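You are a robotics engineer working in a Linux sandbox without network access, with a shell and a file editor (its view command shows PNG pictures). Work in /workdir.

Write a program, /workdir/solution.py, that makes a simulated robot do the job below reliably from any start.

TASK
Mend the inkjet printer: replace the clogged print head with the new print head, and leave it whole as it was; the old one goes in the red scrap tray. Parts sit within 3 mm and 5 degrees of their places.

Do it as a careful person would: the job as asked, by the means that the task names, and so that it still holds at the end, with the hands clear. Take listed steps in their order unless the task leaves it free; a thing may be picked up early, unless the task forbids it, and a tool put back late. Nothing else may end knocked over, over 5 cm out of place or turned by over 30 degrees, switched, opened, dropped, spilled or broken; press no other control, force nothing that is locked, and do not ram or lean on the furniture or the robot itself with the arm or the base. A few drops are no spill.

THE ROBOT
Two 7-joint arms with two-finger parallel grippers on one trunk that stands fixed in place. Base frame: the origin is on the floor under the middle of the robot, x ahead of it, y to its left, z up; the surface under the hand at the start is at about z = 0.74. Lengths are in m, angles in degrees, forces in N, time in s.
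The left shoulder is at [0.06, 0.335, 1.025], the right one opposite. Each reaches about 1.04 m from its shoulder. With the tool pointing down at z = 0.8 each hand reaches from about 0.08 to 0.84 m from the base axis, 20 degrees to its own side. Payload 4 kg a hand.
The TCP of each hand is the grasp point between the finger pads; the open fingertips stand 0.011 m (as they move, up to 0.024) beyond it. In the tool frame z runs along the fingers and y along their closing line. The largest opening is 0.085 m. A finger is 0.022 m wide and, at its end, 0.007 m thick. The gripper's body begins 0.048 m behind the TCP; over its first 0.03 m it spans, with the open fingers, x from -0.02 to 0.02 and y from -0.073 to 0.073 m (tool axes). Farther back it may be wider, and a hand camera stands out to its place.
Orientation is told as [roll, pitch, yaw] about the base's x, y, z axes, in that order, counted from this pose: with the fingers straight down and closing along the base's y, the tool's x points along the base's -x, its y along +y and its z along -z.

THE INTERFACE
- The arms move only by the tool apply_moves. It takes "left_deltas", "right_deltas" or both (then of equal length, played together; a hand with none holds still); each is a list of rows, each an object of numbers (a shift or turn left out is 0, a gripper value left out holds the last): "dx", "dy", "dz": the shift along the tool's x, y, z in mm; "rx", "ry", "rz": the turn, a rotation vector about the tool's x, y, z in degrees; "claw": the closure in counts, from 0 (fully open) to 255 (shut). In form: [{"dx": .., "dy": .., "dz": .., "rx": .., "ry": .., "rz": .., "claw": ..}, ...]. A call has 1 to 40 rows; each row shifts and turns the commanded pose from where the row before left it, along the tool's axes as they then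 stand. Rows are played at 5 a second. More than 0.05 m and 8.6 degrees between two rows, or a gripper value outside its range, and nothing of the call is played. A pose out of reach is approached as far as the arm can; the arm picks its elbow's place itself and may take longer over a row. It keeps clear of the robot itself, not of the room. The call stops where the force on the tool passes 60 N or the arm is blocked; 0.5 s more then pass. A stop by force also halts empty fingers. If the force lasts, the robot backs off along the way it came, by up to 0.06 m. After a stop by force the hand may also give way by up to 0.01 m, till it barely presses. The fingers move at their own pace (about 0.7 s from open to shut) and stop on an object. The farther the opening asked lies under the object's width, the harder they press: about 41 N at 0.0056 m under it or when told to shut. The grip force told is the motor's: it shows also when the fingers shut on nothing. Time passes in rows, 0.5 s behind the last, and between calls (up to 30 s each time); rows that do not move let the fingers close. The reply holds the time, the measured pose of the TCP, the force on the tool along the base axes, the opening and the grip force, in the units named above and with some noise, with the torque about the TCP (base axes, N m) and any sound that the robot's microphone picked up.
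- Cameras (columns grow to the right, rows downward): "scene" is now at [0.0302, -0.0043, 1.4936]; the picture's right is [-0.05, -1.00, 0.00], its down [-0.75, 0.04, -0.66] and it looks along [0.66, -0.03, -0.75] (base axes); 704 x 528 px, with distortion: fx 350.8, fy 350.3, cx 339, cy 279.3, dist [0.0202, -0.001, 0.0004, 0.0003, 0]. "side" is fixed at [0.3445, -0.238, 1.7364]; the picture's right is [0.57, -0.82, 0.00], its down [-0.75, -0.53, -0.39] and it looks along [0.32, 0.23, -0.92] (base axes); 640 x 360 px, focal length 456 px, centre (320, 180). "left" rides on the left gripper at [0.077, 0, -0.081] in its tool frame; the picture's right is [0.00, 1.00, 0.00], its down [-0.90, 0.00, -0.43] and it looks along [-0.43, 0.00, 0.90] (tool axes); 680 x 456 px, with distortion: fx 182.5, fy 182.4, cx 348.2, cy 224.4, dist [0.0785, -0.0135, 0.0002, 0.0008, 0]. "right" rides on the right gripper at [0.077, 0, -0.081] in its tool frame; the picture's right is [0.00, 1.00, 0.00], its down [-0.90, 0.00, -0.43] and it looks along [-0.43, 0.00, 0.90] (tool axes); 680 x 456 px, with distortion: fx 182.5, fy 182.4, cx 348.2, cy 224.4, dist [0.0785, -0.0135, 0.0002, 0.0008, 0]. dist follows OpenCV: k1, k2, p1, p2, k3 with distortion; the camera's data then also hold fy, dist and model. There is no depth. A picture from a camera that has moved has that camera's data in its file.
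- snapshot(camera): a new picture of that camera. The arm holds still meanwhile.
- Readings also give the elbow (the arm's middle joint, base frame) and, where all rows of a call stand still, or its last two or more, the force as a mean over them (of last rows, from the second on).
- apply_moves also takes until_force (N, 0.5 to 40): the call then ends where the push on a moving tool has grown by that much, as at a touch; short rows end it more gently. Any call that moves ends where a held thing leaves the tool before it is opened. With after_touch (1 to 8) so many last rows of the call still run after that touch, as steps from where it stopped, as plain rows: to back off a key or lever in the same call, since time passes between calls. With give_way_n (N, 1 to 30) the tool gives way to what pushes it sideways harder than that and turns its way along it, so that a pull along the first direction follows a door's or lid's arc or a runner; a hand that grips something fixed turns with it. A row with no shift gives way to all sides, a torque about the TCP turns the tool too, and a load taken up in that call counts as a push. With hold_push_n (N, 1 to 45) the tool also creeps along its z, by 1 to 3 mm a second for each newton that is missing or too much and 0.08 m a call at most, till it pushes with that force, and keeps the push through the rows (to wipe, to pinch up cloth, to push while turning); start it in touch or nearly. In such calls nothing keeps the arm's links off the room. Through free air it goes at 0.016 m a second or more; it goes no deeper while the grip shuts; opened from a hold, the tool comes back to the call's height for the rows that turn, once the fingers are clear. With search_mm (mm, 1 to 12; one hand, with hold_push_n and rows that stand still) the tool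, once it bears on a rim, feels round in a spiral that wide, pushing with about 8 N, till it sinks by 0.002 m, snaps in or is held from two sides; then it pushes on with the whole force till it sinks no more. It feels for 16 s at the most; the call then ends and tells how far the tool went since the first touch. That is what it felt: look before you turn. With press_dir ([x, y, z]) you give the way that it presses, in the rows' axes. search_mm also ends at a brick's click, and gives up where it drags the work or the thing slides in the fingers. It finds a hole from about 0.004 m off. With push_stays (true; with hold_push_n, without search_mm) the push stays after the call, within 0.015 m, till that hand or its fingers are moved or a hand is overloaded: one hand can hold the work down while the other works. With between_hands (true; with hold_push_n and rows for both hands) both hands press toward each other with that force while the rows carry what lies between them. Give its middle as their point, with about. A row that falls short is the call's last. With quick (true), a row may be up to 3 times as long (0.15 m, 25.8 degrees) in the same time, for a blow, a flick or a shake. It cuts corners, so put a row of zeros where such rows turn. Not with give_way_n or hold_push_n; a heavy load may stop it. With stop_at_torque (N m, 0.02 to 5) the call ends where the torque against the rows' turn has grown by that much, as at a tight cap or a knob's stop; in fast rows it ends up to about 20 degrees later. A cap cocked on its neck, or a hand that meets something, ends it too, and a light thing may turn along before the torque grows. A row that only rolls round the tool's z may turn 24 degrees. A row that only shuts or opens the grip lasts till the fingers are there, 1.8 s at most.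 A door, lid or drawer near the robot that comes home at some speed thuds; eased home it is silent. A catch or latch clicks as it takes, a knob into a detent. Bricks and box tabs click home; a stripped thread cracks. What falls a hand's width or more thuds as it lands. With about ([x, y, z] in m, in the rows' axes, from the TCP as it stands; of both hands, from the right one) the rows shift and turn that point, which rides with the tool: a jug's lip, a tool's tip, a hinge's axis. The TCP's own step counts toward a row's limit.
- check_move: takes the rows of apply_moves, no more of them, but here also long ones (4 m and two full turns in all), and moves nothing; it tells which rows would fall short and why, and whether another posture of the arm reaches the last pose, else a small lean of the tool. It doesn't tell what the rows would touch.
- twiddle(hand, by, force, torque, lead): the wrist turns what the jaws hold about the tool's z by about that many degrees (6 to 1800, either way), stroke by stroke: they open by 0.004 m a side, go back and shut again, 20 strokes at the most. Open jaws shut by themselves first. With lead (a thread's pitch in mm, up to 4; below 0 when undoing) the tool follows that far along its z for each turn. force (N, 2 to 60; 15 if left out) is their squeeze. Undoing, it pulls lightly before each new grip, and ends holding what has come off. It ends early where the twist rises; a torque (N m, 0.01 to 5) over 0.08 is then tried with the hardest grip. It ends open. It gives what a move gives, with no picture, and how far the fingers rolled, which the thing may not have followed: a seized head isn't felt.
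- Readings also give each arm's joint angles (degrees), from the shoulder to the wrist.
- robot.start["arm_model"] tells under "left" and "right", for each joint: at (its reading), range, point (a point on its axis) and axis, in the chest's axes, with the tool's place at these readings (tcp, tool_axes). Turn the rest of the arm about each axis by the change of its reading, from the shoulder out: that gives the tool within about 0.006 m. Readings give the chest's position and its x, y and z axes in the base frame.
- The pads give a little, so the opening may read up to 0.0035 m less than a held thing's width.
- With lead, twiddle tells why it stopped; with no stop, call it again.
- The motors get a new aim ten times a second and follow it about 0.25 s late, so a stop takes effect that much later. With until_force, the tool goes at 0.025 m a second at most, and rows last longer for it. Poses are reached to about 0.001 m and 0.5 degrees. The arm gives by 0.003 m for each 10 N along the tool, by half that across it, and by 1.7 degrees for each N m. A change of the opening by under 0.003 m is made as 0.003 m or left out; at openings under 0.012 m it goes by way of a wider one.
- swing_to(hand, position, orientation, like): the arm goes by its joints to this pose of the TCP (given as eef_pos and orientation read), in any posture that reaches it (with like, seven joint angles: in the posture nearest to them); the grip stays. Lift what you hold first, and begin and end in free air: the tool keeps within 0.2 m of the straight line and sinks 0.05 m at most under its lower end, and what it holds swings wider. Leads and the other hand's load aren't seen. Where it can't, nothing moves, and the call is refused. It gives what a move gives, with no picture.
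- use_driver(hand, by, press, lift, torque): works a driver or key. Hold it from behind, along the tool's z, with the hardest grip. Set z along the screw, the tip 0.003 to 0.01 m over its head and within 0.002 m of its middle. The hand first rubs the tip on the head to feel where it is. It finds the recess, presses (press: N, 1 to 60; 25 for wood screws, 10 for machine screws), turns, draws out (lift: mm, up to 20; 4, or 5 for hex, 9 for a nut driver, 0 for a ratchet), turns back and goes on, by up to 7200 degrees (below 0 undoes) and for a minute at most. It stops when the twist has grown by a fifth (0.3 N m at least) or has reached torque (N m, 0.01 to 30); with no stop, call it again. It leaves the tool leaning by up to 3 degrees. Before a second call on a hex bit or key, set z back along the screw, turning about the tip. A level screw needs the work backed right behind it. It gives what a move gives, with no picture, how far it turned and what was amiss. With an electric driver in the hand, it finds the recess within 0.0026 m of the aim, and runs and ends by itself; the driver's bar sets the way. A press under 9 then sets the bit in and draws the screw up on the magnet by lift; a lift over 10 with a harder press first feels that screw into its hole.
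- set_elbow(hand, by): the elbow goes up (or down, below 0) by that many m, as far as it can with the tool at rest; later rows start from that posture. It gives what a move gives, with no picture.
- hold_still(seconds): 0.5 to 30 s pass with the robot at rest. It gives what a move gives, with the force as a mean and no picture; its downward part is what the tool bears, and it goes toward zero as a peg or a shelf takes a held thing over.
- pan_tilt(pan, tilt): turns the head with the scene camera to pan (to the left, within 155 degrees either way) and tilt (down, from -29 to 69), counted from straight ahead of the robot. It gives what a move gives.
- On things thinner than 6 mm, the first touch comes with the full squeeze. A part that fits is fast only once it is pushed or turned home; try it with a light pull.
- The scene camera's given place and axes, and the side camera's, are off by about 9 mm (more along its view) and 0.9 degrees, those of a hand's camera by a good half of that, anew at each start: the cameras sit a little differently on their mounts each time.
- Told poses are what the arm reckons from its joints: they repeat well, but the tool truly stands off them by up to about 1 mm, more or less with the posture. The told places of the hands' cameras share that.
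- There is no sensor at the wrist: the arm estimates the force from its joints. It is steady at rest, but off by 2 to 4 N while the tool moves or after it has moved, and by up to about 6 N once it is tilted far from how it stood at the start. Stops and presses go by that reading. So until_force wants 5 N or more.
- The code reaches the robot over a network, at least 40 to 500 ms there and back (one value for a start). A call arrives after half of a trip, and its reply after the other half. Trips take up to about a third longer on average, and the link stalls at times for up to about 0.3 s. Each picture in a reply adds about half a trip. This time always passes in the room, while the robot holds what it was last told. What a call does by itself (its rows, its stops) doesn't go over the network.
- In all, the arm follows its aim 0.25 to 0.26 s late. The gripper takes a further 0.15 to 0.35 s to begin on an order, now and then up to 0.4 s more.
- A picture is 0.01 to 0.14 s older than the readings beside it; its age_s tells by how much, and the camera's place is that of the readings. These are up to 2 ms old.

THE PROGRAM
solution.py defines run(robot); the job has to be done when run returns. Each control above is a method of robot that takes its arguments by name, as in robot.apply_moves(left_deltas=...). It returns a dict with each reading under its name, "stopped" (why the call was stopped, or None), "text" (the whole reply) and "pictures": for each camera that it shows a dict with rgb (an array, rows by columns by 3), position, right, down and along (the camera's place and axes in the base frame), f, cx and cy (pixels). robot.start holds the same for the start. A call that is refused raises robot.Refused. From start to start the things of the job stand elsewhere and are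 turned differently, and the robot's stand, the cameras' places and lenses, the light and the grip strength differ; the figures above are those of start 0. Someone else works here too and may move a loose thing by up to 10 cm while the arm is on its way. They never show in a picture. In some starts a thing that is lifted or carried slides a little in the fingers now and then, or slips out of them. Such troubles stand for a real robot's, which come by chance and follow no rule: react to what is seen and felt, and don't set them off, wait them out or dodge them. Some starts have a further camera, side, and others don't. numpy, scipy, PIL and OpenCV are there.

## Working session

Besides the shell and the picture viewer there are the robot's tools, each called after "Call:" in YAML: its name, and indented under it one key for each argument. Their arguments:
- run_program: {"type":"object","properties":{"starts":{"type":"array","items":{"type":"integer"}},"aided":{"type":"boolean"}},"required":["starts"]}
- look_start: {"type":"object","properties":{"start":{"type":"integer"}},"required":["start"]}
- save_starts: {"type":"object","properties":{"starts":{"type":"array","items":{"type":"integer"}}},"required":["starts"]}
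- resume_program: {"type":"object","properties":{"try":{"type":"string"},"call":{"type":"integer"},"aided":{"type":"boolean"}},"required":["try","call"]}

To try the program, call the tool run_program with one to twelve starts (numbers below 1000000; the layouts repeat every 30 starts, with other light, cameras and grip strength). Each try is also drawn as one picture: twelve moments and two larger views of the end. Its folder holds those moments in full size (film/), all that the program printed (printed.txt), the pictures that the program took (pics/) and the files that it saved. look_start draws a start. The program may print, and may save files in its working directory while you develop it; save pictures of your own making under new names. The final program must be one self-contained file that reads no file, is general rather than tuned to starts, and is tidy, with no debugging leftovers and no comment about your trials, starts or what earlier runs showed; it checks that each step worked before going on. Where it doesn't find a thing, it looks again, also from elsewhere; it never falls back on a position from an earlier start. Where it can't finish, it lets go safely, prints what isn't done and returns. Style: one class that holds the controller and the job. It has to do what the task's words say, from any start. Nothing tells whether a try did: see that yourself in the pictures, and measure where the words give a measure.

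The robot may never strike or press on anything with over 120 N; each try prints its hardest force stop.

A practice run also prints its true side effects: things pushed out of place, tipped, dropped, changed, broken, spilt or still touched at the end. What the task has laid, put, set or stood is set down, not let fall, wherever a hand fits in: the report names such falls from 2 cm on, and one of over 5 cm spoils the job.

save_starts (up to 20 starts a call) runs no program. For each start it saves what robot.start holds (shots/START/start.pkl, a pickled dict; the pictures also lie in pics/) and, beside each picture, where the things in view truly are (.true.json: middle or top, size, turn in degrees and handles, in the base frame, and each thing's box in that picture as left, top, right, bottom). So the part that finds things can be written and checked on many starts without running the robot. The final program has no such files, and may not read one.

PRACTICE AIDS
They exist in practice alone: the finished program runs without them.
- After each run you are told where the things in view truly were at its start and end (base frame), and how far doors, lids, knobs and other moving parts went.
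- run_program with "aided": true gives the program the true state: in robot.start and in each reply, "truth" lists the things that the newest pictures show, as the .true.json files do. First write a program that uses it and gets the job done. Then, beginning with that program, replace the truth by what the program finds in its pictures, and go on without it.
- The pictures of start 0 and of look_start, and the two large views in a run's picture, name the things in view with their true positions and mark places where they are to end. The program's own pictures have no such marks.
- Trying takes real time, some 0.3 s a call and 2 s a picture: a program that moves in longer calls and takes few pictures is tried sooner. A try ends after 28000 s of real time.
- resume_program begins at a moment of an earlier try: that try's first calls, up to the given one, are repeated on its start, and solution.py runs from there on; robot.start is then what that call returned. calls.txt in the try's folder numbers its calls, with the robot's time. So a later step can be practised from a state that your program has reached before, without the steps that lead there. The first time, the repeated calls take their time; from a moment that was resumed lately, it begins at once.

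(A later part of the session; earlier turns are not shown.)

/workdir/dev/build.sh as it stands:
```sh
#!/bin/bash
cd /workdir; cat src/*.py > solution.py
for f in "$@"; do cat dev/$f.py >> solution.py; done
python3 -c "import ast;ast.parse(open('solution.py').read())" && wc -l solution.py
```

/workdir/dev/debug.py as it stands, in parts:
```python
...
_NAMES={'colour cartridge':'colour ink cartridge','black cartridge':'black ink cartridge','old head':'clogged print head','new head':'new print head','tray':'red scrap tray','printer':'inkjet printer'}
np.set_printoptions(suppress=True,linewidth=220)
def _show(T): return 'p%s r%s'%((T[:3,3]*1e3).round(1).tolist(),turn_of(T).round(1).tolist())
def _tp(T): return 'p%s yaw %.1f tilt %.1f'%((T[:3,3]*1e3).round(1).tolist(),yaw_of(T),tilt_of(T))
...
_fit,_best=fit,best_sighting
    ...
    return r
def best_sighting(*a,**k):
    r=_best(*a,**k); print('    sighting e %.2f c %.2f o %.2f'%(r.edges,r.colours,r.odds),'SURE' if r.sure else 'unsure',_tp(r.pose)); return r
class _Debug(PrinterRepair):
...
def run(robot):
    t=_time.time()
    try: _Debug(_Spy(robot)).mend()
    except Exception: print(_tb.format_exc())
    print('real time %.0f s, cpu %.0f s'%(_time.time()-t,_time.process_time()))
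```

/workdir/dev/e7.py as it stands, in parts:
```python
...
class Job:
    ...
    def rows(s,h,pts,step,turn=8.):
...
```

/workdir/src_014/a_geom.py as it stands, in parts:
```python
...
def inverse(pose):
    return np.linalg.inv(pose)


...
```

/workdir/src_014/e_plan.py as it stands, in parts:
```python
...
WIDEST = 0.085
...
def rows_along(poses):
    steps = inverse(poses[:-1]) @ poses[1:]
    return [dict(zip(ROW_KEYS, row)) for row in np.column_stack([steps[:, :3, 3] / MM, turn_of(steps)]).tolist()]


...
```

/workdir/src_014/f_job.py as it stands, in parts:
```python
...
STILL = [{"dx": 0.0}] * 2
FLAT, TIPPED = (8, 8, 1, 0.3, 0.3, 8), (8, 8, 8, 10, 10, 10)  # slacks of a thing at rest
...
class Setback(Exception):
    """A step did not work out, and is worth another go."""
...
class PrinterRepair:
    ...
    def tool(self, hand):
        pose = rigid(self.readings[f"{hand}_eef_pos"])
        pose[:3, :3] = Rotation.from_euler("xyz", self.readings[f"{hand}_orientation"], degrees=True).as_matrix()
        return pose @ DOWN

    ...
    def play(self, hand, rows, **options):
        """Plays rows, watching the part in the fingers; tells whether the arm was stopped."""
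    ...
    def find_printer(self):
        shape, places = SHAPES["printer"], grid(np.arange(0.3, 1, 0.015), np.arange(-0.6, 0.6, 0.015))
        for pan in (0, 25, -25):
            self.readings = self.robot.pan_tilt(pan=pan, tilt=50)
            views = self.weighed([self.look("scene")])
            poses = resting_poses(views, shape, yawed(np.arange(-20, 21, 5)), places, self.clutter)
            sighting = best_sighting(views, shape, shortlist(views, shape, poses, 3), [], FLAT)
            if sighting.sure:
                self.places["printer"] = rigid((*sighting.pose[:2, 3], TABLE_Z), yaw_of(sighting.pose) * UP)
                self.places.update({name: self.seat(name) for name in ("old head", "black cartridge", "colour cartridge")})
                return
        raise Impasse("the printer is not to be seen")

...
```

```bash
cd /workdir && grep -n -B9 -A5 "look 028_left" runs/014_start18/printed.txt | cut -c1-190; cd dev; python3 t17.py 014_start18/028_left:new; python3 t9.py 2>&1 | cut -c1-150
```

```text
209-  confirm old head
210-    sighting e 0.72 c 0.58 o 0.48 SURE p[621.4, 254.1, 767.7] yaw -120.3 tilt 0.1
211-  confirmed old head: p[621.4, 254.1, 767.7] yaw -120.3 tilt 0.1 ERR [-0.6, -0.9, -1.3] dyaw 0.7 (true tilt 0)
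212-  confirm tray
213-    sighting e 0.87 c 0.85 o 0.78 SURE p[620.5, 254.1, 739.1] yaw 179.9 tilt 0.1
214-  confirmed tray: p[620.5, 254.1, 739.1] yaw 179.9 tilt 0.1 ERR [0.5, -0.9, -0.9] dyaw 179.9 (true tilt 0)
215-PICK new head printer left seating False w 52 gape 0.02 p[749.5, 260.6, 776.7] yaw 169.5 tilt 15.1 0.7 s
216-      #175 apply l 1 t 436.2 [0.6352, 0.2778, 0.8607] [0.0, -0.5, 149.4] F [0.0, -1.2, 3.2] w 0.0728 j [1, 46, -8, 72, 6, 63, 21]   
217-      #177 apply l 9 t 439.6 [0.7338, 0.2632, 0.8349] [-0.1, 15.3, 169.7] F [1.9, -1.2, 3.4] w 0.0728 j [4, 51, -3, 70, 2, 44, 4]   
218:    look 028_left
219-  confirm new head
220-    sighting e 0.84 c 0.68 o 0.51 SURE p[781.3, 249.2, 764.0] yaw -10.3 tilt 0.1
221-  confirmed new head: p[781.3, 249.2, 764.0] yaw -10.3 tilt 0.1 ERR [-0.7, -1.8, -1.0] dyaw -0.3 (true tilt 0)
222-      #179 apply l 3 t 442.7 [0.7357, 0.2577, 0.8336] [-0.1, 15.3, 169.7] F [1.4, -2.3, 1.9] w 0.0728 j [4, 51, -3, 69, 2, 45, 4]   
223-      #180 apply l 12 t 446.1 [0.7502, 0.2549, 0.7795] [0.0, 14.8, 169.8] F [2.5, -2.2, 3.2] w 0.0728 j [4, 57, -3, 66, 2, 42, 4] {'until_force': 7}  
014_start18/028_left e 0.35 c 0.69 o 0.42 m 1.89
    DARK 110 [0.44 0.49 0.53] [0.26 0.28 0.3 ] 0.67
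    GREY 1 [0.34 0.36 0.38] [0.6  0.67 0.72] 1.0
    BLUE 12 [0.35 0.65 1.09] [0.31 0.56 0.92] 1.0
    CYAN 2 [0.8  1.03 1.15] [0.41 0.94 1.21] 0.5
    MAGENTA 2 [1.05 0.91 1.07] [0.99 0.5  0.77] 0.5
    YELLOW 3 [1.02 1.   0.53] [1.19 1.11 0.41] 0.67
{'printer': 20, 'tray': 6, 'colour cartridge': 6, 'black cartridge': 6, 'new head': 6, 'old head': 6}
011_start18 colour cartridge right [0.412, -0.112, 0.766] 25.0 0 prep 2.4
   one p [ 412.8 -111.   765.4] r [ -0.1   -0.11 115.49] e 0.81 c 0.86 o 0.75 t 3.1
   flat p [ 412.8 -111.3  766.2] r [ -0.09  -0.03 115.28] e 0.84 c 0.83 o 0.67 t 7.2
   freed p [ 412.8 -111.3  766.3] r [ -0.18   0.03 115.26] e 0.84 c 0.83
   all p [ 412.7 -111.1  766.4] r [  0.52  -0.41 115.44] e 0.84 c 0.83 o 0.68 t 6.9
011_start18 black cartridge right [0.54, -0.256, 0.798] 167.0 90 prep 2.1
   one p [ 498.  -209.3  816.9] r [  0.39 -90.12   0.46] e 0.80 c 0.92 o 0.28 t 2.9
   flat p [ 541.  -255.7  798.2] r [72.46 63.65 63.95] e 0.67 c 0.81 o 0.35 t 6.9
   freed p [ 541.4 -255.8  797.2] r [70.07 61.25 65.56] e 0.64 c 0.66
   all p [ 541.7 -241.4  819.9] r [ 11.28 174.42   9.33] e 0.57 c 0.79 o 0.11 t 6.8
011_start18 old head right [0.523, -0.141, 0.865] -105.0 0 prep 2.3
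   one p [ 522.8 -140.7  866.6] r [  0.23   0.07 -14.26] e 0.80 c 0.85 o 0.38 t 3.4
   flat p [ 523.5 -140.5  865.4] r [  0.17  -0.13 -14.65] e 0.72 c 0.86 o 0.44 t 7.3
   freed p [ 523.4 -140.5  865.3] r [  0.39  -0.44 -14.73] e 0.73 c 0.86
   all p [ 523.5 -140.6  865.4] r [  0.77  -0.14 -14.86] e 0.73 c 0.86 o 0.44 t 7.1
010_start3 old head left [0.424, 0.044, 0.765] -90.0 0 prep 2.3
   one p [421.6  40.1 765.3] r [ 0.06 -0.15  0.04] e 0.81 c 0.67 o 0.62 t 2.9
   flat p [427.3  40.9 764.5] r [-0.02  0.09 -0.05] e 0.48 c 0.61 o 0.32 t 7.2
   freed p [426.6  40.8 761.7] r [ 2.83  0.5  -0.88] e 0.43 c 0.60
   all p [424.9  41.8 756. ] r [ 3.37  0.63 -0.22] e 0.44 c 0.64 o 0.40 t 6.3
```

```bash
cd /workdir && python3 - <<'EOF'
def rep(a,b,n=1):
    global s
    assert s.count(a)>=1,a
    assert n==0 or s.count(a)==n,(a,s.count(a))
    s=s.replace(a,b)
f='src/f_job.py'; s=open(f).read()
rep('''        if sighting.sure:
            self.places[name] = sighting.pose
        elif self.vouched != name:
''','''        twin = best_twin([view], shape, sighting.pose, shape.rests, others, slack) if slack == FLAT else sighting
        if twin.sure and twin.merit > sighting.merit + 0.2:
            self.places[name] = twin.pose
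            raise Setback(f"the {name} lies another way round")
        if sighting.sure:
            self.places[name] = sighting.pose
        elif self.vouched != name:
''')
open(f,'w').write(s)
f='dev/debug.py'; s=open(f).read()
rep('''np.set_printoptions(''','''import builtins as _bi
_LOG=[]
def print(*a):
    line=' '.join(map(str,a))
    with open('log.txt','a') as f: f.write(line+'\\n')
    if line.startswith(('Trying','Stopping','Not done','The ','Traceback','real time')): _LOG.append(line[:1500].replace('Trying again: the ','').replace(' out of the fingers',''))
np.set_printoptions(''')
rep('''%(_time.time()-t,_time.process_time()))''','''%(_time.time()-t,_time.process_time())); _bi.print(' | '.join(_LOG)[-1400:])''')
rep('''def best_sighting(*a,**k):
    r=_best(*a,**k); print(''','''_twin=best_twin; _QUIET=[0]
def best_twin(*a):
    _QUIET[0]=1; r=_twin(*a); _QUIET[0]=0; print('    twin merit %.2f'%r.merit); return r
def best_sighting(*a,**k):
    r=_best(*a,**k)
    if not _QUIET[0]: print(''')
rep('''r.edges,r.colours,r.odds),'SURE' if r.sure else 'unsure',_tp(r.pose)); return r''','''r.edges,r.colours,r.odds),'m %.2f'%r.merit,'SURE' if r.sure else 'unsure',_tp(r.pose))
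    return r''')
open(f,'w').write(s)
EOF
cat > dev/drops.py <<'EOF'


class _Debug(_Debug):
    """practice only: lets each part go once over the printer, to exercise the recovery"""
    def follow(self,hand,path):
        if not hasattr(self,'dropped'): self.dropped=set(); self.rng=np.random.default_rng(int(_time.time()*1000)%2**31)
        h=self.held
        if h and h.hand==hand and len(path)>8 and (h.name,len(self.latched)) not in self.dropped:
            local=(inverse(self.places['printer'])@path@h.grip)[:,:3,3]
            over=np.flatnonzero((local[:,0]>-0.1)&(abs(local[:,1])<0.19)&(local[:,0]<0.1)&(local[:,2]>0.13))
            if len(over)>2:
                self.dropped.add((h.name,len(self.latched)))
                if self.rng.random()<0.6:
                    k=max(int(self.rng.choice(over))-2,0); rows=rows_along(np.concatenate([[self.tool(hand)],path]))[:k+4]
                    rows[k]['claw']=round(255*(1-(h.width+0.02)/WIDEST)); self.held=None; self.play(hand,rows+STILL)
                    self.lost=h.name,(self.tool(hand)@h.grip)[:3,3]
                    raise Setback(f'the {h.name} TESTDROP')
        super().follow(hand,path)
EOF
dev/build.sh debug drops
```

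```text
1464 solution.py
```

Call:
run_program:
  starts: [3,2,11,13,16,17,20,21]
  aided: true

```text
start 3: the program ran to its end; ended at 698 s after 312 calls; force stops 0; side effects: inkjet was pushed out of place; picture: runs/015_start3/film.png
truly, at the start (base frame, m): new print head middle [0.756, 0.075, 0.765], turned -109.0 degrees; black ink cartridge middle [0.621, -0.174, 0.85], turned -90.0 degrees; colour ink cartridge middle [0.621, -0.201, 0.85], turned -90.0 degrees; clogged print head middle [0.616, -0.19, 0.835], turned -90.0 degrees; scrap tray top [0.57, 0.105, 0.744], turned -90.0 degrees; red scrap tray middle [0.57, 0.105, 0.755], turned -90.0 degrees; inkjet printer middle [0.64, -0.19, 0.802], turned -90.0 degrees; key cap middle [0.523, -0.611, 0.746], turned -116.0 degrees; key cap middle [0.582, -0.612, 0.746], turned -125.0 degrees; key cap middle [0.633, -0.612, 0.746], turned -59.0 degrees; key cap middle [0.527, -0.663, 0.746], turned -79.0 degrees; key cap middle [0.578, -0.665, 0.746], turned -107.0 degrees; key cap middle [0.632, -0.666, 0.746], turned -59.0 degrees
truly, at the end (base frame, m): new print head middle [0.377, -0.087, 0.765], turned -120.0 degrees; black ink cartridge middle [0.42, -0.181, 0.766], turned -159.0 degrees; colour ink cartridge middle [0.389, -0.37, 0.766], turned -120.0 degrees; clogged print head middle [0.571, 0.105, 0.769], turned -135.0 degrees; scrap tray top [0.57, 0.105, 0.744], turned -90.0 degrees; red scrap tray middle [0.57, 0.105, 0.755], turned -90.0 degrees; inkjet printer middle [0.584, -0.211, 0.802], turned -89.0 degrees; key cap middle [0.523, -0.611, 0.746], turned -116.0 degrees; key cap middle [0.527, -0.663, 0.746], turned -79.0 degrees; key cap middle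 [0.582, -0.612, 0.746], turned -125.0 degrees; key cap middle [0.578, -0.665, 0.746], turned -107.0 degrees; key cap middle [0.633, -0.612, 0.746], turned -59.0 degrees; key cap middle [0.632, -0.666, 0.746], turned -59.0 degrees
colour cartridge TESTDROP. | left arm cannot reach there. | left arm cannot reach there. | black cartridge TESTDROP. | black cartridge lies another way round. | black cartridge lies another way round. | old head TESTDROP. | tray lies another way round. | new head slipped. | left arm cannot reach there. | left arm cannot reach there. | left arm cannot reach there. | left arm cannot reach there. | left arm cannot reach there. | left arm cannot reach there. | left arm cannot reach there. | left arm cannot reach there. | left arm cannot reach there. | left arm cannot reach there. | left arm cannot reach there. | left arm cannot reach there. | left arm cannot reach there. | left arm cannot reach there. | left arm cannot reach there. | left arm cannot reach there. | left arm cannot reach there. | left arm cannot reach there. | left arm cannot reach there. | left arm cannot reach there. | left arm cannot reach there. | left arm cannot reach there. | left arm cannot reach there. | left arm cannot reach there. | left arm cannot reach there. | Stopping: the new head could not be brought to the printer. Not done: new head to the printer, black cartridge to the printer, colour cartridge to the printer. | Not done: tidying up, as the left arm cannot reach there. | real time 871 s, cpu 207 s

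start 2: the program ran to its end; ended at 315 s after 118 calls; force stops 0; side effects: none; picture: runs/015_start2/film.png
truly, at the start (base frame, m): new print head middle [0.73, 0.071, 0.765], turned -154.0 degrees; black ink cartridge middle [0.621, -0.224, 0.85], turned -90.0 degrees; colour ink cartridge middle [0.621, -0.251, 0.85], turned -90.0 degrees; clogged print head middle [0.616, -0.24, 0.835], turned -90.0 degrees; scrap tray top [0.57, 0.055, 0.744], turned -90.0 degrees; inkjet printer middle [0.64, -0.24, 0.802], turned -90.0 degrees; key cap middle [0.523, -0.662, 0.746], turned -116.0 degrees; red scrap tray middle [0.57, 0.055, 0.755], turned -90.0 degrees; key cap middle [0.582, -0.662, 0.746], turned -125.0 degrees; key cap middle [0.632, -0.662, 0.746], turned -59.0 degrees; key cap middle [0.527, -0.713, 0.746], turned -79.0 degrees; key cap middle [0.578, -0.715, 0.746], turned -107.0 degrees; key cap middle [0.632, -0.717, 0.746], turned -59.0 degrees
truly, at the end (base frame, m): new print head middle [0.73, 0.071, 0.765], turned -154.0 degrees; black ink cartridge middle [0.618, -0.223, 0.85], turned -90.0 degrees; colour ink cartridge middle [0.577, -0.369, 0.803], turned -12.0 degrees; clogged print head middle [0.613, -0.239, 0.835], turned -90.0 degrees; scrap tray top [0.57, 0.055, 0.744], turned -90.0 degrees; key cap middle [0.523, -0.662, 0.746], turned -116.0 degrees; key cap middle [0.527, -0.713, 0.746], turned -79.0 degrees; key cap middle [0.582, -0.662, 0.746], turned -125.0 degrees; key cap middle [0.578, -0.715, 0.746], turned -107.0 degrees; key cap middle [0.632, -0.662, 0.746], turned -59.0 degrees
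colour cartridge TESTDROP. | Stopping: the colour cartridge lies where it cannot be taken. Not done: colour cartridge to the table, black cartridge to the table, old head to the tray, new head to the printer, black cartridge to the printer, colour cartridge to the printer. | real time 405 s, cpu 78 s

start 11: the program ran to its end; ended at 612 s after 232 calls; force stops 0; side effects: inkjet was pushed out of place; picture: runs/015_start11/film.png
truly, at the start (base frame, m): new print head middle [0.716, 0.195, 0.765], turned -43.0 degrees; black ink cartridge middle [0.621, -0.074, 0.85], turned -90.0 degrees; colour ink cartridge middle [0.621, -0.101, 0.85], turned -90.0 degrees; clogged print head middle [0.616, -0.09, 0.835], turned -90.0 degrees; scrap tray top [0.57, 0.205, 0.744], turned -90.0 degrees; inkjet printer middle [0.64, -0.09, 0.802], turned -90.0 degrees; red scrap tray middle [0.57, 0.205, 0.755], turned -90.0 degrees
truly, at the end (base frame, m): new print head middle [0.716, 0.195, 0.765], turned -43.0 degrees; black ink cartridge middle [0.362, -0.204, 0.766], turned 30.0 degrees; colour ink cartridge middle [0.361, -0.294, 0.766], turned -15.0 degrees; clogged print head middle [0.54, -0.143, 0.847], turned -90.0 degrees; scrap tray top [0.57, 0.205, 0.744], turned -90.0 degrees; inkjet printer middle [0.564, -0.142, 0.802], turned -90.0 degrees; red scrap tray middle [0.57, 0.205, 0.755], turned -90.0 degrees
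~~~~~~~~~~~~~~~^^
  File "solution.py", line 1337, in mend
    self.bring(*steps[0])
    ~~~~~~~~~~^^^^^^^^^^^
  File "solution.py", line 1259, in bring
    self.hunt()
    ~~~~~~~~~^^
  File "solution.py", line 1430, in hunt
    n=self.lost[0]; print('HUNT',self.lost); t=_time.time(); super().hunt(); print('  found',_err(self,n,self.places[n]),'%.0f s'%(_time.time()-t))
                                                             ~~~~~~~~~~~~^^
  File "solution.py", line 1042, in hunt
    sighting = self.inspect(name, middle)
  File "solution.py", line 1019, in inspect
    sightings = [self.search(name, views, middle, 0.14, 0.006, with_yaws(shape.rests[:1 if name == "tray" else None]), FLAT)]
                 ~~~~~~~~~~~^^^^^^^^^^^^^^^^^^^^^^^^^^^^^^^^^^^^^^^^^^^^^^^^^^^^^^^^^^^^^^^^^^^^^^^^^^^^^^^^^^^^^^^^^^^^^^^^
  File "solution.py", line 933, in search
    return recognise(views, SHAPES[name], turns, places, relief(others), others, slack)
  File "solution.py", line 600, in recognise
    return max(found, best_twin(views, shape, found.pose, turns, others, slack), key=lambda sighting: sighting.merit)
                      ~~~~~~~~~^^^^^^^^^^^^^^^^^^^^^^^^^^^^^^^^^^^^^^^^^^^^^^^^
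  File "solution.py", line 1410, in best_twin
    _QUIET[0]=1; r=_twin(*a); _QUIET[0]=0; print('    twin merit %.2f'%r.merit); return r
                   ~~~~~^^^^
  Fil | real time 782 s, cpu 174 s

start 13: the program ran to its end; ended at 657 s after 330 calls; force stops 0; side effects: inkjet was pushed out of place; picture: runs/015_start13/film.png
truly, at the start (base frame, m): new print head middle [0.789, 0.153, 0.765], turned 16.0 degrees; black ink cartridge middle [0.671, -0.124, 0.85], turned -90.0 degrees; colour ink cartridge middle [0.671, -0.151, 0.85], turned -90.0 degrees; clogged print head middle [0.666, -0.14, 0.835], turned -90.0 degrees; scrap tray top [0.62, 0.155, 0.744], turned -90.0 degrees; inkjet printer middle [0.69, -0.14, 0.802], turned -90.0 degrees; red scrap tray middle [0.62, 0.155, 0.755], turned -90.0 degrees; key cap middle [0.573, -0.561, 0.746], turned -116.0 degrees
truly, at the end (base frame, m): new print head middle [0.556, -0.193, 0.835], turned -91.0 degrees; black ink cartridge middle [0.376, -0.25, 0.766], turned -151.0 degrees; colour ink cartridge middle [0.375, -0.344, 0.766], turned 0.0 degrees; clogged print head middle [0.617, 0.154, 0.769], turned -15.0 degrees; scrap tray top [0.62, 0.155, 0.744], turned -90.0 degrees; inkjet printer middle [0.58, -0.193, 0.802], turned -90.0 degrees; key cap middle [0.573, -0.561, 0.746], turned -116.0 degrees; key cap middle [0.577, -0.613, 0.746], turned -79.0 degrees; key cap middle [0.632, -0.562, 0.746], turned -125.0 degrees; key cap middle [0.628, -0.615, 0.746], turned -107.0 degrees; red scrap tray middle [0.62, 0.155, 0.755], turned -90.0 degrees
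black cartridge TESTDROP. | black cartridge TESTDROP. | left arm cannot reach there. | left arm cannot reach there. | left arm cannot reach there. | left arm cannot reach there. | left arm cannot reach there. | left arm cannot reach there. | left arm cannot reach there. | left arm cannot reach there. | left arm cannot reach there. | left arm cannot reach there. | left arm cannot reach there. | left arm cannot reach there. | left arm cannot reach there. | left arm cannot reach there. | left arm cannot reach there. | left arm cannot reach there. | left arm cannot reach there. | left arm cannot reach there. | left arm cannot reach there. | left arm cannot reach there. | left arm cannot reach there. | left arm cannot reach there. | left arm cannot reach there. | Stopping: the black cartridge could not be brought to the printer. Not done: black cartridge to the printer, colour cartridge to the printer. | Not done: tidying up, as the left arm cannot reach there. | real time 767 s, cpu 135 s

start 16: the program ran to its end; ended at 1190 s after 506 calls; force stops 0; side effects: none; picture: runs/015_start16/film.png
truly, at the start (base frame, m): new print head middle [0.755, 0.139, 0.765], turned 19.0 degrees; black ink cartridge middle [0.671, -0.124, 0.85], turned -90.0 degrees; colour ink cartridge middle [0.671, -0.151, 0.85], turned -90.0 degrees; clogged print head middle [0.666, -0.14, 0.835], turned -90.0 degrees; scrap tray top [0.62, 0.155, 0.744], turned -90.0 degrees; red scrap tray middle [0.62, 0.155, 0.755], turned -90.0 degrees; inkjet printer middle [0.69, -0.14, 0.802], turned -90.0 degrees; key cap middle [0.573, -0.561, 0.746], turned -116.0 degrees
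truly, at the end (base frame, m): new print head middle [0.665, -0.146, 0.835], turned -93.0 degrees; black ink cartridge middle [0.671, -0.13, 0.85], turned -93.0 degrees; colour ink cartridge middle [0.67, -0.157, 0.85], turned -93.0 degrees; clogged print head middle [0.591, 0.144, 0.776], turned -105.0 degrees; scrap tray top [0.62, 0.155, 0.744], turned -90.0 degrees; key cap middle [0.573, -0.561, 0.746], turned -116.0 degrees; key cap middle [0.577, -0.613, 0.746], turned -79.0 degrees; key cap middle [0.632, -0.562, 0.746], turned -125.0 degrees; key cap middle [0.628, -0.615, 0.746], turned -107.0 degrees
black cartridge TESTDROP. | old head TESTDROP. | new head TESTDROP. | black cartridge TESTDROP. | black cartridge slipped. | colour cartridge TESTDROP. | The new head and both cartridges are seated, and the old head lies in the tray. | real time 1305 s, cpu 302 s

start 17: the program ran to its end; ended at 1086 s after 440 calls; force stops 0; side effects: none; picture: runs/015_start17/film.png
truly, at the start (base frame, m): new print head middle [0.759, 0.03, 0.765], turned -129.0 degrees; black ink cartridge middle [0.671, -0.224, 0.85], turned -90.0 degrees; colour ink cartridge middle [0.671, -0.251, 0.85], turned -90.0 degrees; clogged print head middle [0.666, -0.24, 0.835], turned -90.0 degrees; scrap tray top [0.62, 0.055, 0.744], turned -90.0 degrees; red scrap tray middle [0.62, 0.055, 0.755], turned -90.0 degrees; inkjet printer middle [0.69, -0.24, 0.802], turned -90.0 degrees
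truly, at the end (base frame, m): new print head middle [0.665, -0.24, 0.835], turned -90.0 degrees; black ink cartridge middle [0.625, -0.111, 0.798], turned -171.0 degrees; colour ink cartridge middle [0.394, -0.412, 0.766], turned -15.0 degrees; clogged print head middle [0.62, 0.052, 0.769], turned -91.0 degrees; scrap tray top [0.62, 0.055, 0.744], turned -90.0 degrees; key cap middle [0.573, -0.661, 0.746], turned -116.0 degrees; key cap middle [0.577, -0.713, 0.746], turned -79.0 degrees; key cap middle [0.632, -0.662, 0.746], turned -125.0 degrees
old head TESTDROP. | new head TESTDROP. | black cartridge TESTDROP. | fingers missed the black cartridge. | fingers missed the black cartridge. | fingers missed the black cartridge. | Stopping: the black cartridge lies where it cannot be taken. Not done: black cartridge to the printer, colour cartridge to the printer. | real time 1178 s, cpu 305 s

start 20: the program ran to its end; ended at 512 s after 241 calls; force stops 0; side effects: inkjet was pushed out of place; picture: runs/015_start20/film.png
truly, at the start (base frame, m): new print head middle [0.739, 0.169, 0.765], turned -116.0 degrees; black ink cartridge middle [0.621, -0.174, 0.85], turned -90.0 degrees; colour ink cartridge middle [0.621, -0.201, 0.85], turned -90.0 degrees; clogged print head middle [0.616, -0.19, 0.835], turned -90.0 degrees; scrap tray top [0.57, 0.105, 0.744], turned -90.0 degrees; red scrap tray middle [0.57, 0.105, 0.755], turned -90.0 degrees; inkjet printer middle [0.64, -0.19, 0.802], turned -90.0 degrees; leaflet middle [0.902, 0.116, 0.873], turned -88.0 degrees
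truly, at the end (base frame, m): 
colour cartridge TESTDROP. | black cartridge TESTDROP. | left arm did not get where it was going. | left arm cannot reach there. | left arm cannot reach there. | left arm cannot reach there. | left arm cannot reach there. | left arm cannot reach there. | left arm cannot reach there. | left arm cannot reach there. | left arm cannot reach there. | left arm cannot reach there. | left arm cannot reach there. | left arm cannot reach there. | left arm cannot reach there. | left arm cannot reach there. | left arm cannot reach there. | left arm cannot reach there. | left arm cannot reach there. | left arm cannot reach there. | left arm cannot reach there. | left arm cannot reach there. | left arm cannot reach there. | left arm cannot reach there. | left arm cannot reach there. | left arm cannot reach there. | left arm cannot reach there. | left arm cannot reach there. | left arm cannot reach there. | left arm cannot reach there. | left arm cannot reach there. | left arm cannot reach there. | left arm cannot reach there. | Stopping: the old head could not be brought to the tray. Not done: old head to the tray, new head to the printer, black cartridge to the printer, colour cartridge to the printer. | Not done: tidying up, as the left arm cannot reach there. | real time 609 s, cpu 110 s

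start 21: the program ran to its end; ended at 789 s after 346 calls; force stops 1, the hardest at 60 N; side effects: none; picture: runs/015_start21/film.png
truly, at the start (base frame, m): new print head middle [0.734, 0.182, 0.765], turned -33.0 degrees; black ink cartridge middle [0.621, -0.074, 0.85], turned -90.0 degrees; colour ink cartridge middle [0.621, -0.101, 0.85], turned -90.0 degrees; clogged print head middle [0.616, -0.09, 0.835], turned -90.0 degrees; scrap tray top [0.57, 0.205, 0.744], turned -90.0 degrees; red scrap tray middle [0.57, 0.205, 0.755], turned -90.0 degrees; inkjet printer middle [0.64, -0.09, 0.802], turned -90.0 degrees; key cap middle [0.523, -0.511, 0.746], turned -116.0 degrees; key cap middle [0.582, -0.512, 0.746], turned -125.0 degrees; key cap middle [0.633, -0.512, 0.746], turned -59.0 degrees
truly, at the end (base frame, m): new print head middle [0.614, -0.097, 0.835], turned -93.0 degrees; black ink cartridge middle [0.619, -0.081, 0.85], turned -93.0 degrees; colour ink cartridge middle [0.618, -0.108, 0.85], turned -92.0 degrees; clogged print head middle [0.57, 0.204, 0.769], turned -16.0 degrees; scrap tray top [0.57, 0.205, 0.744], turned -90.0 degrees; key cap middle [0.523, -0.511, 0.746], turned -116.0 degrees; key cap middle [0.527, -0.563, 0.746], turned -79.0 degrees; key cap middle [0.578, -0.565, 0.746], turned -107.0 degrees; key cap middle [0.582, -0.512, 0.746], turned -125.0 degrees; key cap middle [0.633, -0.512, 0.746], turned -59.0 degrees; key cap middle [0.632, -0.566, 0.746], turned -59.0 degrees
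colour cartridge TESTDROP. | black cartridge TESTDROP. | The new head and both cartridges are seated, and the old head lies in the tray. | real time 908 s, cpu 145 s
```

```bash
cd /workdir && for s in 3 13 20; do echo "=== $s"; n=$(grep -n "cannot reach" runs/015_start$s/log.txt | awk -F: -v s=$s 'NR==(s==3?3:1){print $1}'); sed -n "$((n-14)),$((n+6))p" runs/015_start$s/log.txt | grep -v "sighting\|twin\|look" | cut -c1-420; done
```

```text
=== 3
  grip known new head: p[378.6, -87.5, 773.8] yaw -29.7 tilt 0.3 ERR [0.6, 0.5, -1.2] dyaw 0.3 (true tilt 0)
  grip seen  new head: p[378.4, -87.9, 774.4] yaw -29.7 tilt 0.3 ERR [0.4, 0.1, -0.6] dyaw 0.3 (true tilt 0) | vs ref 0.5 mm 0.4 deg
      #281 apply l 3 t 666.3 [0.343, -0.0663, 0.7846] [-0.4, 44.6, 149.8] F [-0.5, -2.5, 2.0] w 0.0532 j [93, 49, 30, 135, -20, -32, -30]   
      #282 apply l 6 t 667.9 [0.3428, -0.0674, 0.7738] [0.4, 45.0, 149.8] F [-0.7, -1.9, 3.8] w 0.0532 j [92, 51, 28, 135, -19, -36, -31] {'until_force': 6} stopped in row 5 (left hand): the force on the tool changed by as much as was asked; the c 
      #283 apply l 3 t 668.9 [0.3432, -0.0675, 0.7739] [-0.1, 44.9, 149.5] F [-0.9, -1.2, 3.9] w 0.0532 j [92, 51, 28, 135, -19, -35, -30] {'until_force': 6} stopped in row 2 (left hand): the force on the tool changed by as much as was asked; the c 
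      #284 apply l 1 t 670.0 [0.3433, -0.0676, 0.7739] [0.2, 44.5, 149.7] F [0.1, -0.8, 3.5] w 0.0693 j [92, 50, 28, 135, -19, -35, -30]   
      #285 apply l 7 t 672.4 [0.307, -0.0458, 0.8166] [0.2, 44.5, 149.8] F [0.8, -1.3, 3.5] w 0.0693 j [97, 41, 27, 140, -29, -32, -21]   
  confirm new head
  confirmed new head: p[376.9, -86.8, 765.2] yaw -30.0 tilt 0.1 ERR [-0.1, 0.2, 0.2] dyaw -0.0 (true tilt 0)
PICK new head printer right seating True w 8 gape 0.02 p[352.7, -72.8, 796.9] yaw -120.0 tilt 0.1 0.7 s
      CHECK left hand would fall short: row 4, 5, 6, 7 (row 4: joint 4 at its end (1 is at the shoulder); short by 0.011 m and 1.0 degrees; another posture of the arm reaches the last pose)
Trying again: the left arm cannot reach there.
PICK new head printer right seating True w 8 gape 0.02 p[352.7, -72.8, 796.9] yaw -120.0 tilt 0.1 0.6 s
      CHECK left hand would fall short: row 4, 5, 6, 7 (row 4: joint 4 at its end (1 is at the shoulder); short by 0.011 m and 1.0 degrees; another posture of the arm reaches the last pose)
Trying again: the left arm cannot reach there.
PICK new head printer right seating True w 8 gape 0.02 p[352.7, -72.8, 796.9] yaw -120.0 tilt 0.1 1.2 s
      CHECK left hand would fall short: row 4, 5, 6, 7 (row 4: joint 4 at its end (1 is at the shoulder); short by 0.011 m and 1.0 degrees; another posture of the arm reaches the last pose)
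Trying again: the left arm cannot reach there.
=== 13
      #279 apply r 3 t 592.8 [0.3759, -0.2588, 0.8087] [-0.1, -14.9, 90.0] F [1.4, 1.3, -0.1] w 0.0521 j [-27, 33, -34, 129, 8, 23, -100]   
      #280 apply r 6 t 594.3 [0.3769, -0.2586, 0.7973] [-0.6, -14.5, 90.2] F [2.4, -1.0, -0.8] w 0.0521 j [-25, 34, -32, 130, 8, 20, -100] {'until_force': 6} stopped in row 5 (right hand): the force on the tool changed by as much as was asked; the  
      #281 apply r 3 t 595.3 [0.3769, -0.2587, 0.7974] [-0.6, -14.4, 90.2] F [2.9, -2.1, -0.4] w 0.0521 j [-25, 34, -32, 130, 8, 20, -100] {'until_force': 6} stopped in row 2 (right hand): the force on the tool changed by as much as was asked; the  
      #282 apply r 1 t 596.6 [0.3769, -0.2587, 0.7974] [-0.1, -14.5, 90.1] F [2.9, -1.7, -1.3] w 0.0676 j [-25, 34, -32, 129, 8, 20, -100]   
      #283 apply r 7 t 598.6 [0.3762, -0.2735, 0.8555] [-0.3, -14.6, 90.3] F [1.7, 0.6, -2.7] w 0.0676 j [-34, 26, -39, 126, 3, 33, -94]   
  confirm black cartridge
  confirmed black cartridge: p[377.4, -249.0, 765.8] yaw 180.0 tilt 90.0 ERR [1.4, 0.0, -1.2] dyaw -0.0 (true tilt 90)
PICK black cartridge printer left seating False w 20 gape 0.02 p[351.4, -249.0, 791.4] yaw -0.0 tilt 45.0 0.4 s
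      #286 apply r 15 t 604.0 [0.3201, -0.5209, 1.0192] [-0.1, -0.2, 145.0] F [1.7, 0.9, -2.0] w 0.0676 j [-81, 8, -50, 106, 7, 69, -6]   
      #287 apply l 1 t 605.2 [0.3185, 0.5205, 1.0197] [0.0, 0.1, -144.8] F [0.4, -1.9, 2.0] w 0.0405 j [-91, 10, -62, 106, 10, 69, -9]   
      CHECK left hand would fall short: row 34 (row 34: the arm would meet the other arm; short by 0.009 m and 2.0 degrees; no clear posture reaches the last pose from here; it does with the tool turned by [-11.0, 0.0, -11.0] degrees about the base axes)
Trying again: the left arm cannot reach there.
PICK black cartridge printer left seating False w 20 gape 0.02 p[351.4, -249.0, 791.4] yaw 180.0 tilt 45.0 0.4 s
      #289 apply l 1 t 606.7 [0.3185, 0.5205, 1.0197] [0.0, 0.1, -144.8] F [0.3, -1.9, 2.1] w 0.0405 j [-91, 10, -62, 106, 10, 69, -9]   
      CHECK left hand would fall short: row 28 (row 28: the arm would meet the other arm; short by 0.006 m and 0.0 degrees; no clear posture reaches the last pose from here; it does with the tool turned by [-7.0, -11.0, -7.0] degrees about the base axes)
Trying again: the left arm cannot reach there.
PICK black cartridge printer left seating False w 20 gape 0.02 p[358.8, -249.0, 797.3] yaw -0.0 tilt 30.0 0.7 s
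      #291 apply l 1 t 608.1 [0.3185, 0.5205, 1.0197] [0.0, 0.1, -144.8] F [0.3, -2.0, 2.0] w 0.0405 j [-91, 10, -62, 106, 10, 69, -9]   
=== 20
  grip seen  black cartridge: p[381.8, -268.4, 749.8] yaw 60.0 tilt 89.8 ERR [0.8, -0.4, -0.2] dyaw -92.0 (true tilt 90) | vs ref 0.4 mm 0.2 deg
PUT black cartridge table
      #204 apply l 26 t 487.3 [0.3619, -0.2703, 0.7936] [0.3, -44.9, 0.2] F [1.8, -0.1, 3.2] w 0.0532 j [74, 64, -17, 69, 70, 66, 57]   
  grip known black cartridge: p[380.4, -270.0, 775.3] yaw -89.8 tilt 0.2 ERR [0.4, -0.0, -1.7] dyaw 0.2 (true tilt 180)
  grip seen  black cartridge: p[382.7, -270.5, 775.1] yaw -89.7 tilt 2.2 ERR [2.7, -0.5, -1.9] dyaw 0.3 (true tilt 180) | vs ref 2.4 mm 2.4 deg
      #206 apply l 3 t 490.0 [0.3608, -0.2704, 0.7932] [0.3, -45.4, 0.2] F [1.4, 1.3, 1.7] w 0.0532 j [74, 64, -17, 69, 71, 67, 56]   
      #207 apply l 6 t 493.6 [0.3598, -0.2702, 0.783] [0.3, -46.6, -0.1] F [1.1, 0.7, 2.4] w 0.0532 j [57, 84, -70, 68, 115, 101, 56] {'until_force': 6} stopped in row 5 (left hand): the force on the tool changed by as much as was asked; the c 
      #208 apply l 4 t 495.3 [0.3593, -0.2704, 0.7829] [0.5, -46.9, -0.1] F [0.2, 2.6, 3.1] w 0.0532 j [56, 87, -75, 68, 120, 104, 58] {'until_force': 6} stopped in row 3 (left hand): the force on the tool changed by as much as was asked; the c 
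      #209 apply l 1 t 496.8 [0.3602, -0.2704, 0.7829] [0.5, -46.9, -0.1] F [0.7, 1.9, 2.2] w 0.0687 j [56, 87, -75, 68, 120, 104, 58]   
      #210 apply l 7 t 497.8 [0.3602, -0.2704, 0.7829] [0.5, -46.9, -0.1] F [0.8, 2.0, 2.1] w 0.0687 j [56, 87, -75, 68, 120, 104, 58]   
Trying again: the left arm did not get where it was going.
PICK old head tray right seating True w 8 gape 0.018 p[532.9, -212.6, 866.3] yaw 89.0 tilt 0.1 0.6 s
      CHECK left hand would fall short: row 1, 2 (row 1: the arm would meet the other arm; short by 0.029 m and 0.0 degrees; another posture of the arm reaches the last pose)
Trying again: the left arm cannot reach there.
PICK old head tray right seating True w 8 gape 0.018 p[532.9, -212.6, 866.3] yaw 89.0 tilt 0.1 0.0 s
      CHECK left hand would fall short: row 1, 2 (row 1: the arm would meet the other arm; short by 0.029 m and 0.0 degrees; another posture of the arm reaches the last pose)
Trying again: the left arm cannot reach there.
PICK old head tray right seating True w 8 gape 0.018 p[532.9, -212.6, 866.3] yaw 89.0 tilt 0.1 0.0 s
      CHECK left hand would fall short: row 1, 2 (row 1: the arm would meet the other arm; short by 0.029 m and 0.0 degrees; another posture of the arm reaches the last pose)
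Trying again: the left arm cannot reach there.
```

```bash
cd /workdir; ls; ls runs | tail -20; wc -l src/*; cat dev/build.sh
```

```text
dev
pics
runs
shots
solution.py
src
src_014
start0
014_start1
014_start10
014_start11
014_start12
014_start13
014_start14
014_start15
014_start18
014_start2
014_start27
014_start3
014_start9
015_start11
015_start13
015_start16
015_start17
015_start2
015_start20
015_start21
015_start3
  200 src/a_geom.py
   62 src/b_models.py
  119 src/c_views.py
  219 src/d_search.py
  132 src/e_plan.py
  628 src/f_job.py
 1360 total
#!/bin/bash
cd /workdir; cat src/*.py > solution.py
for f in "$@"; do cat dev/$f.py >> solution.py; done
python3 -c "import ast;ast.parse(open('solution.py').read())" && wc -l solution.py
```

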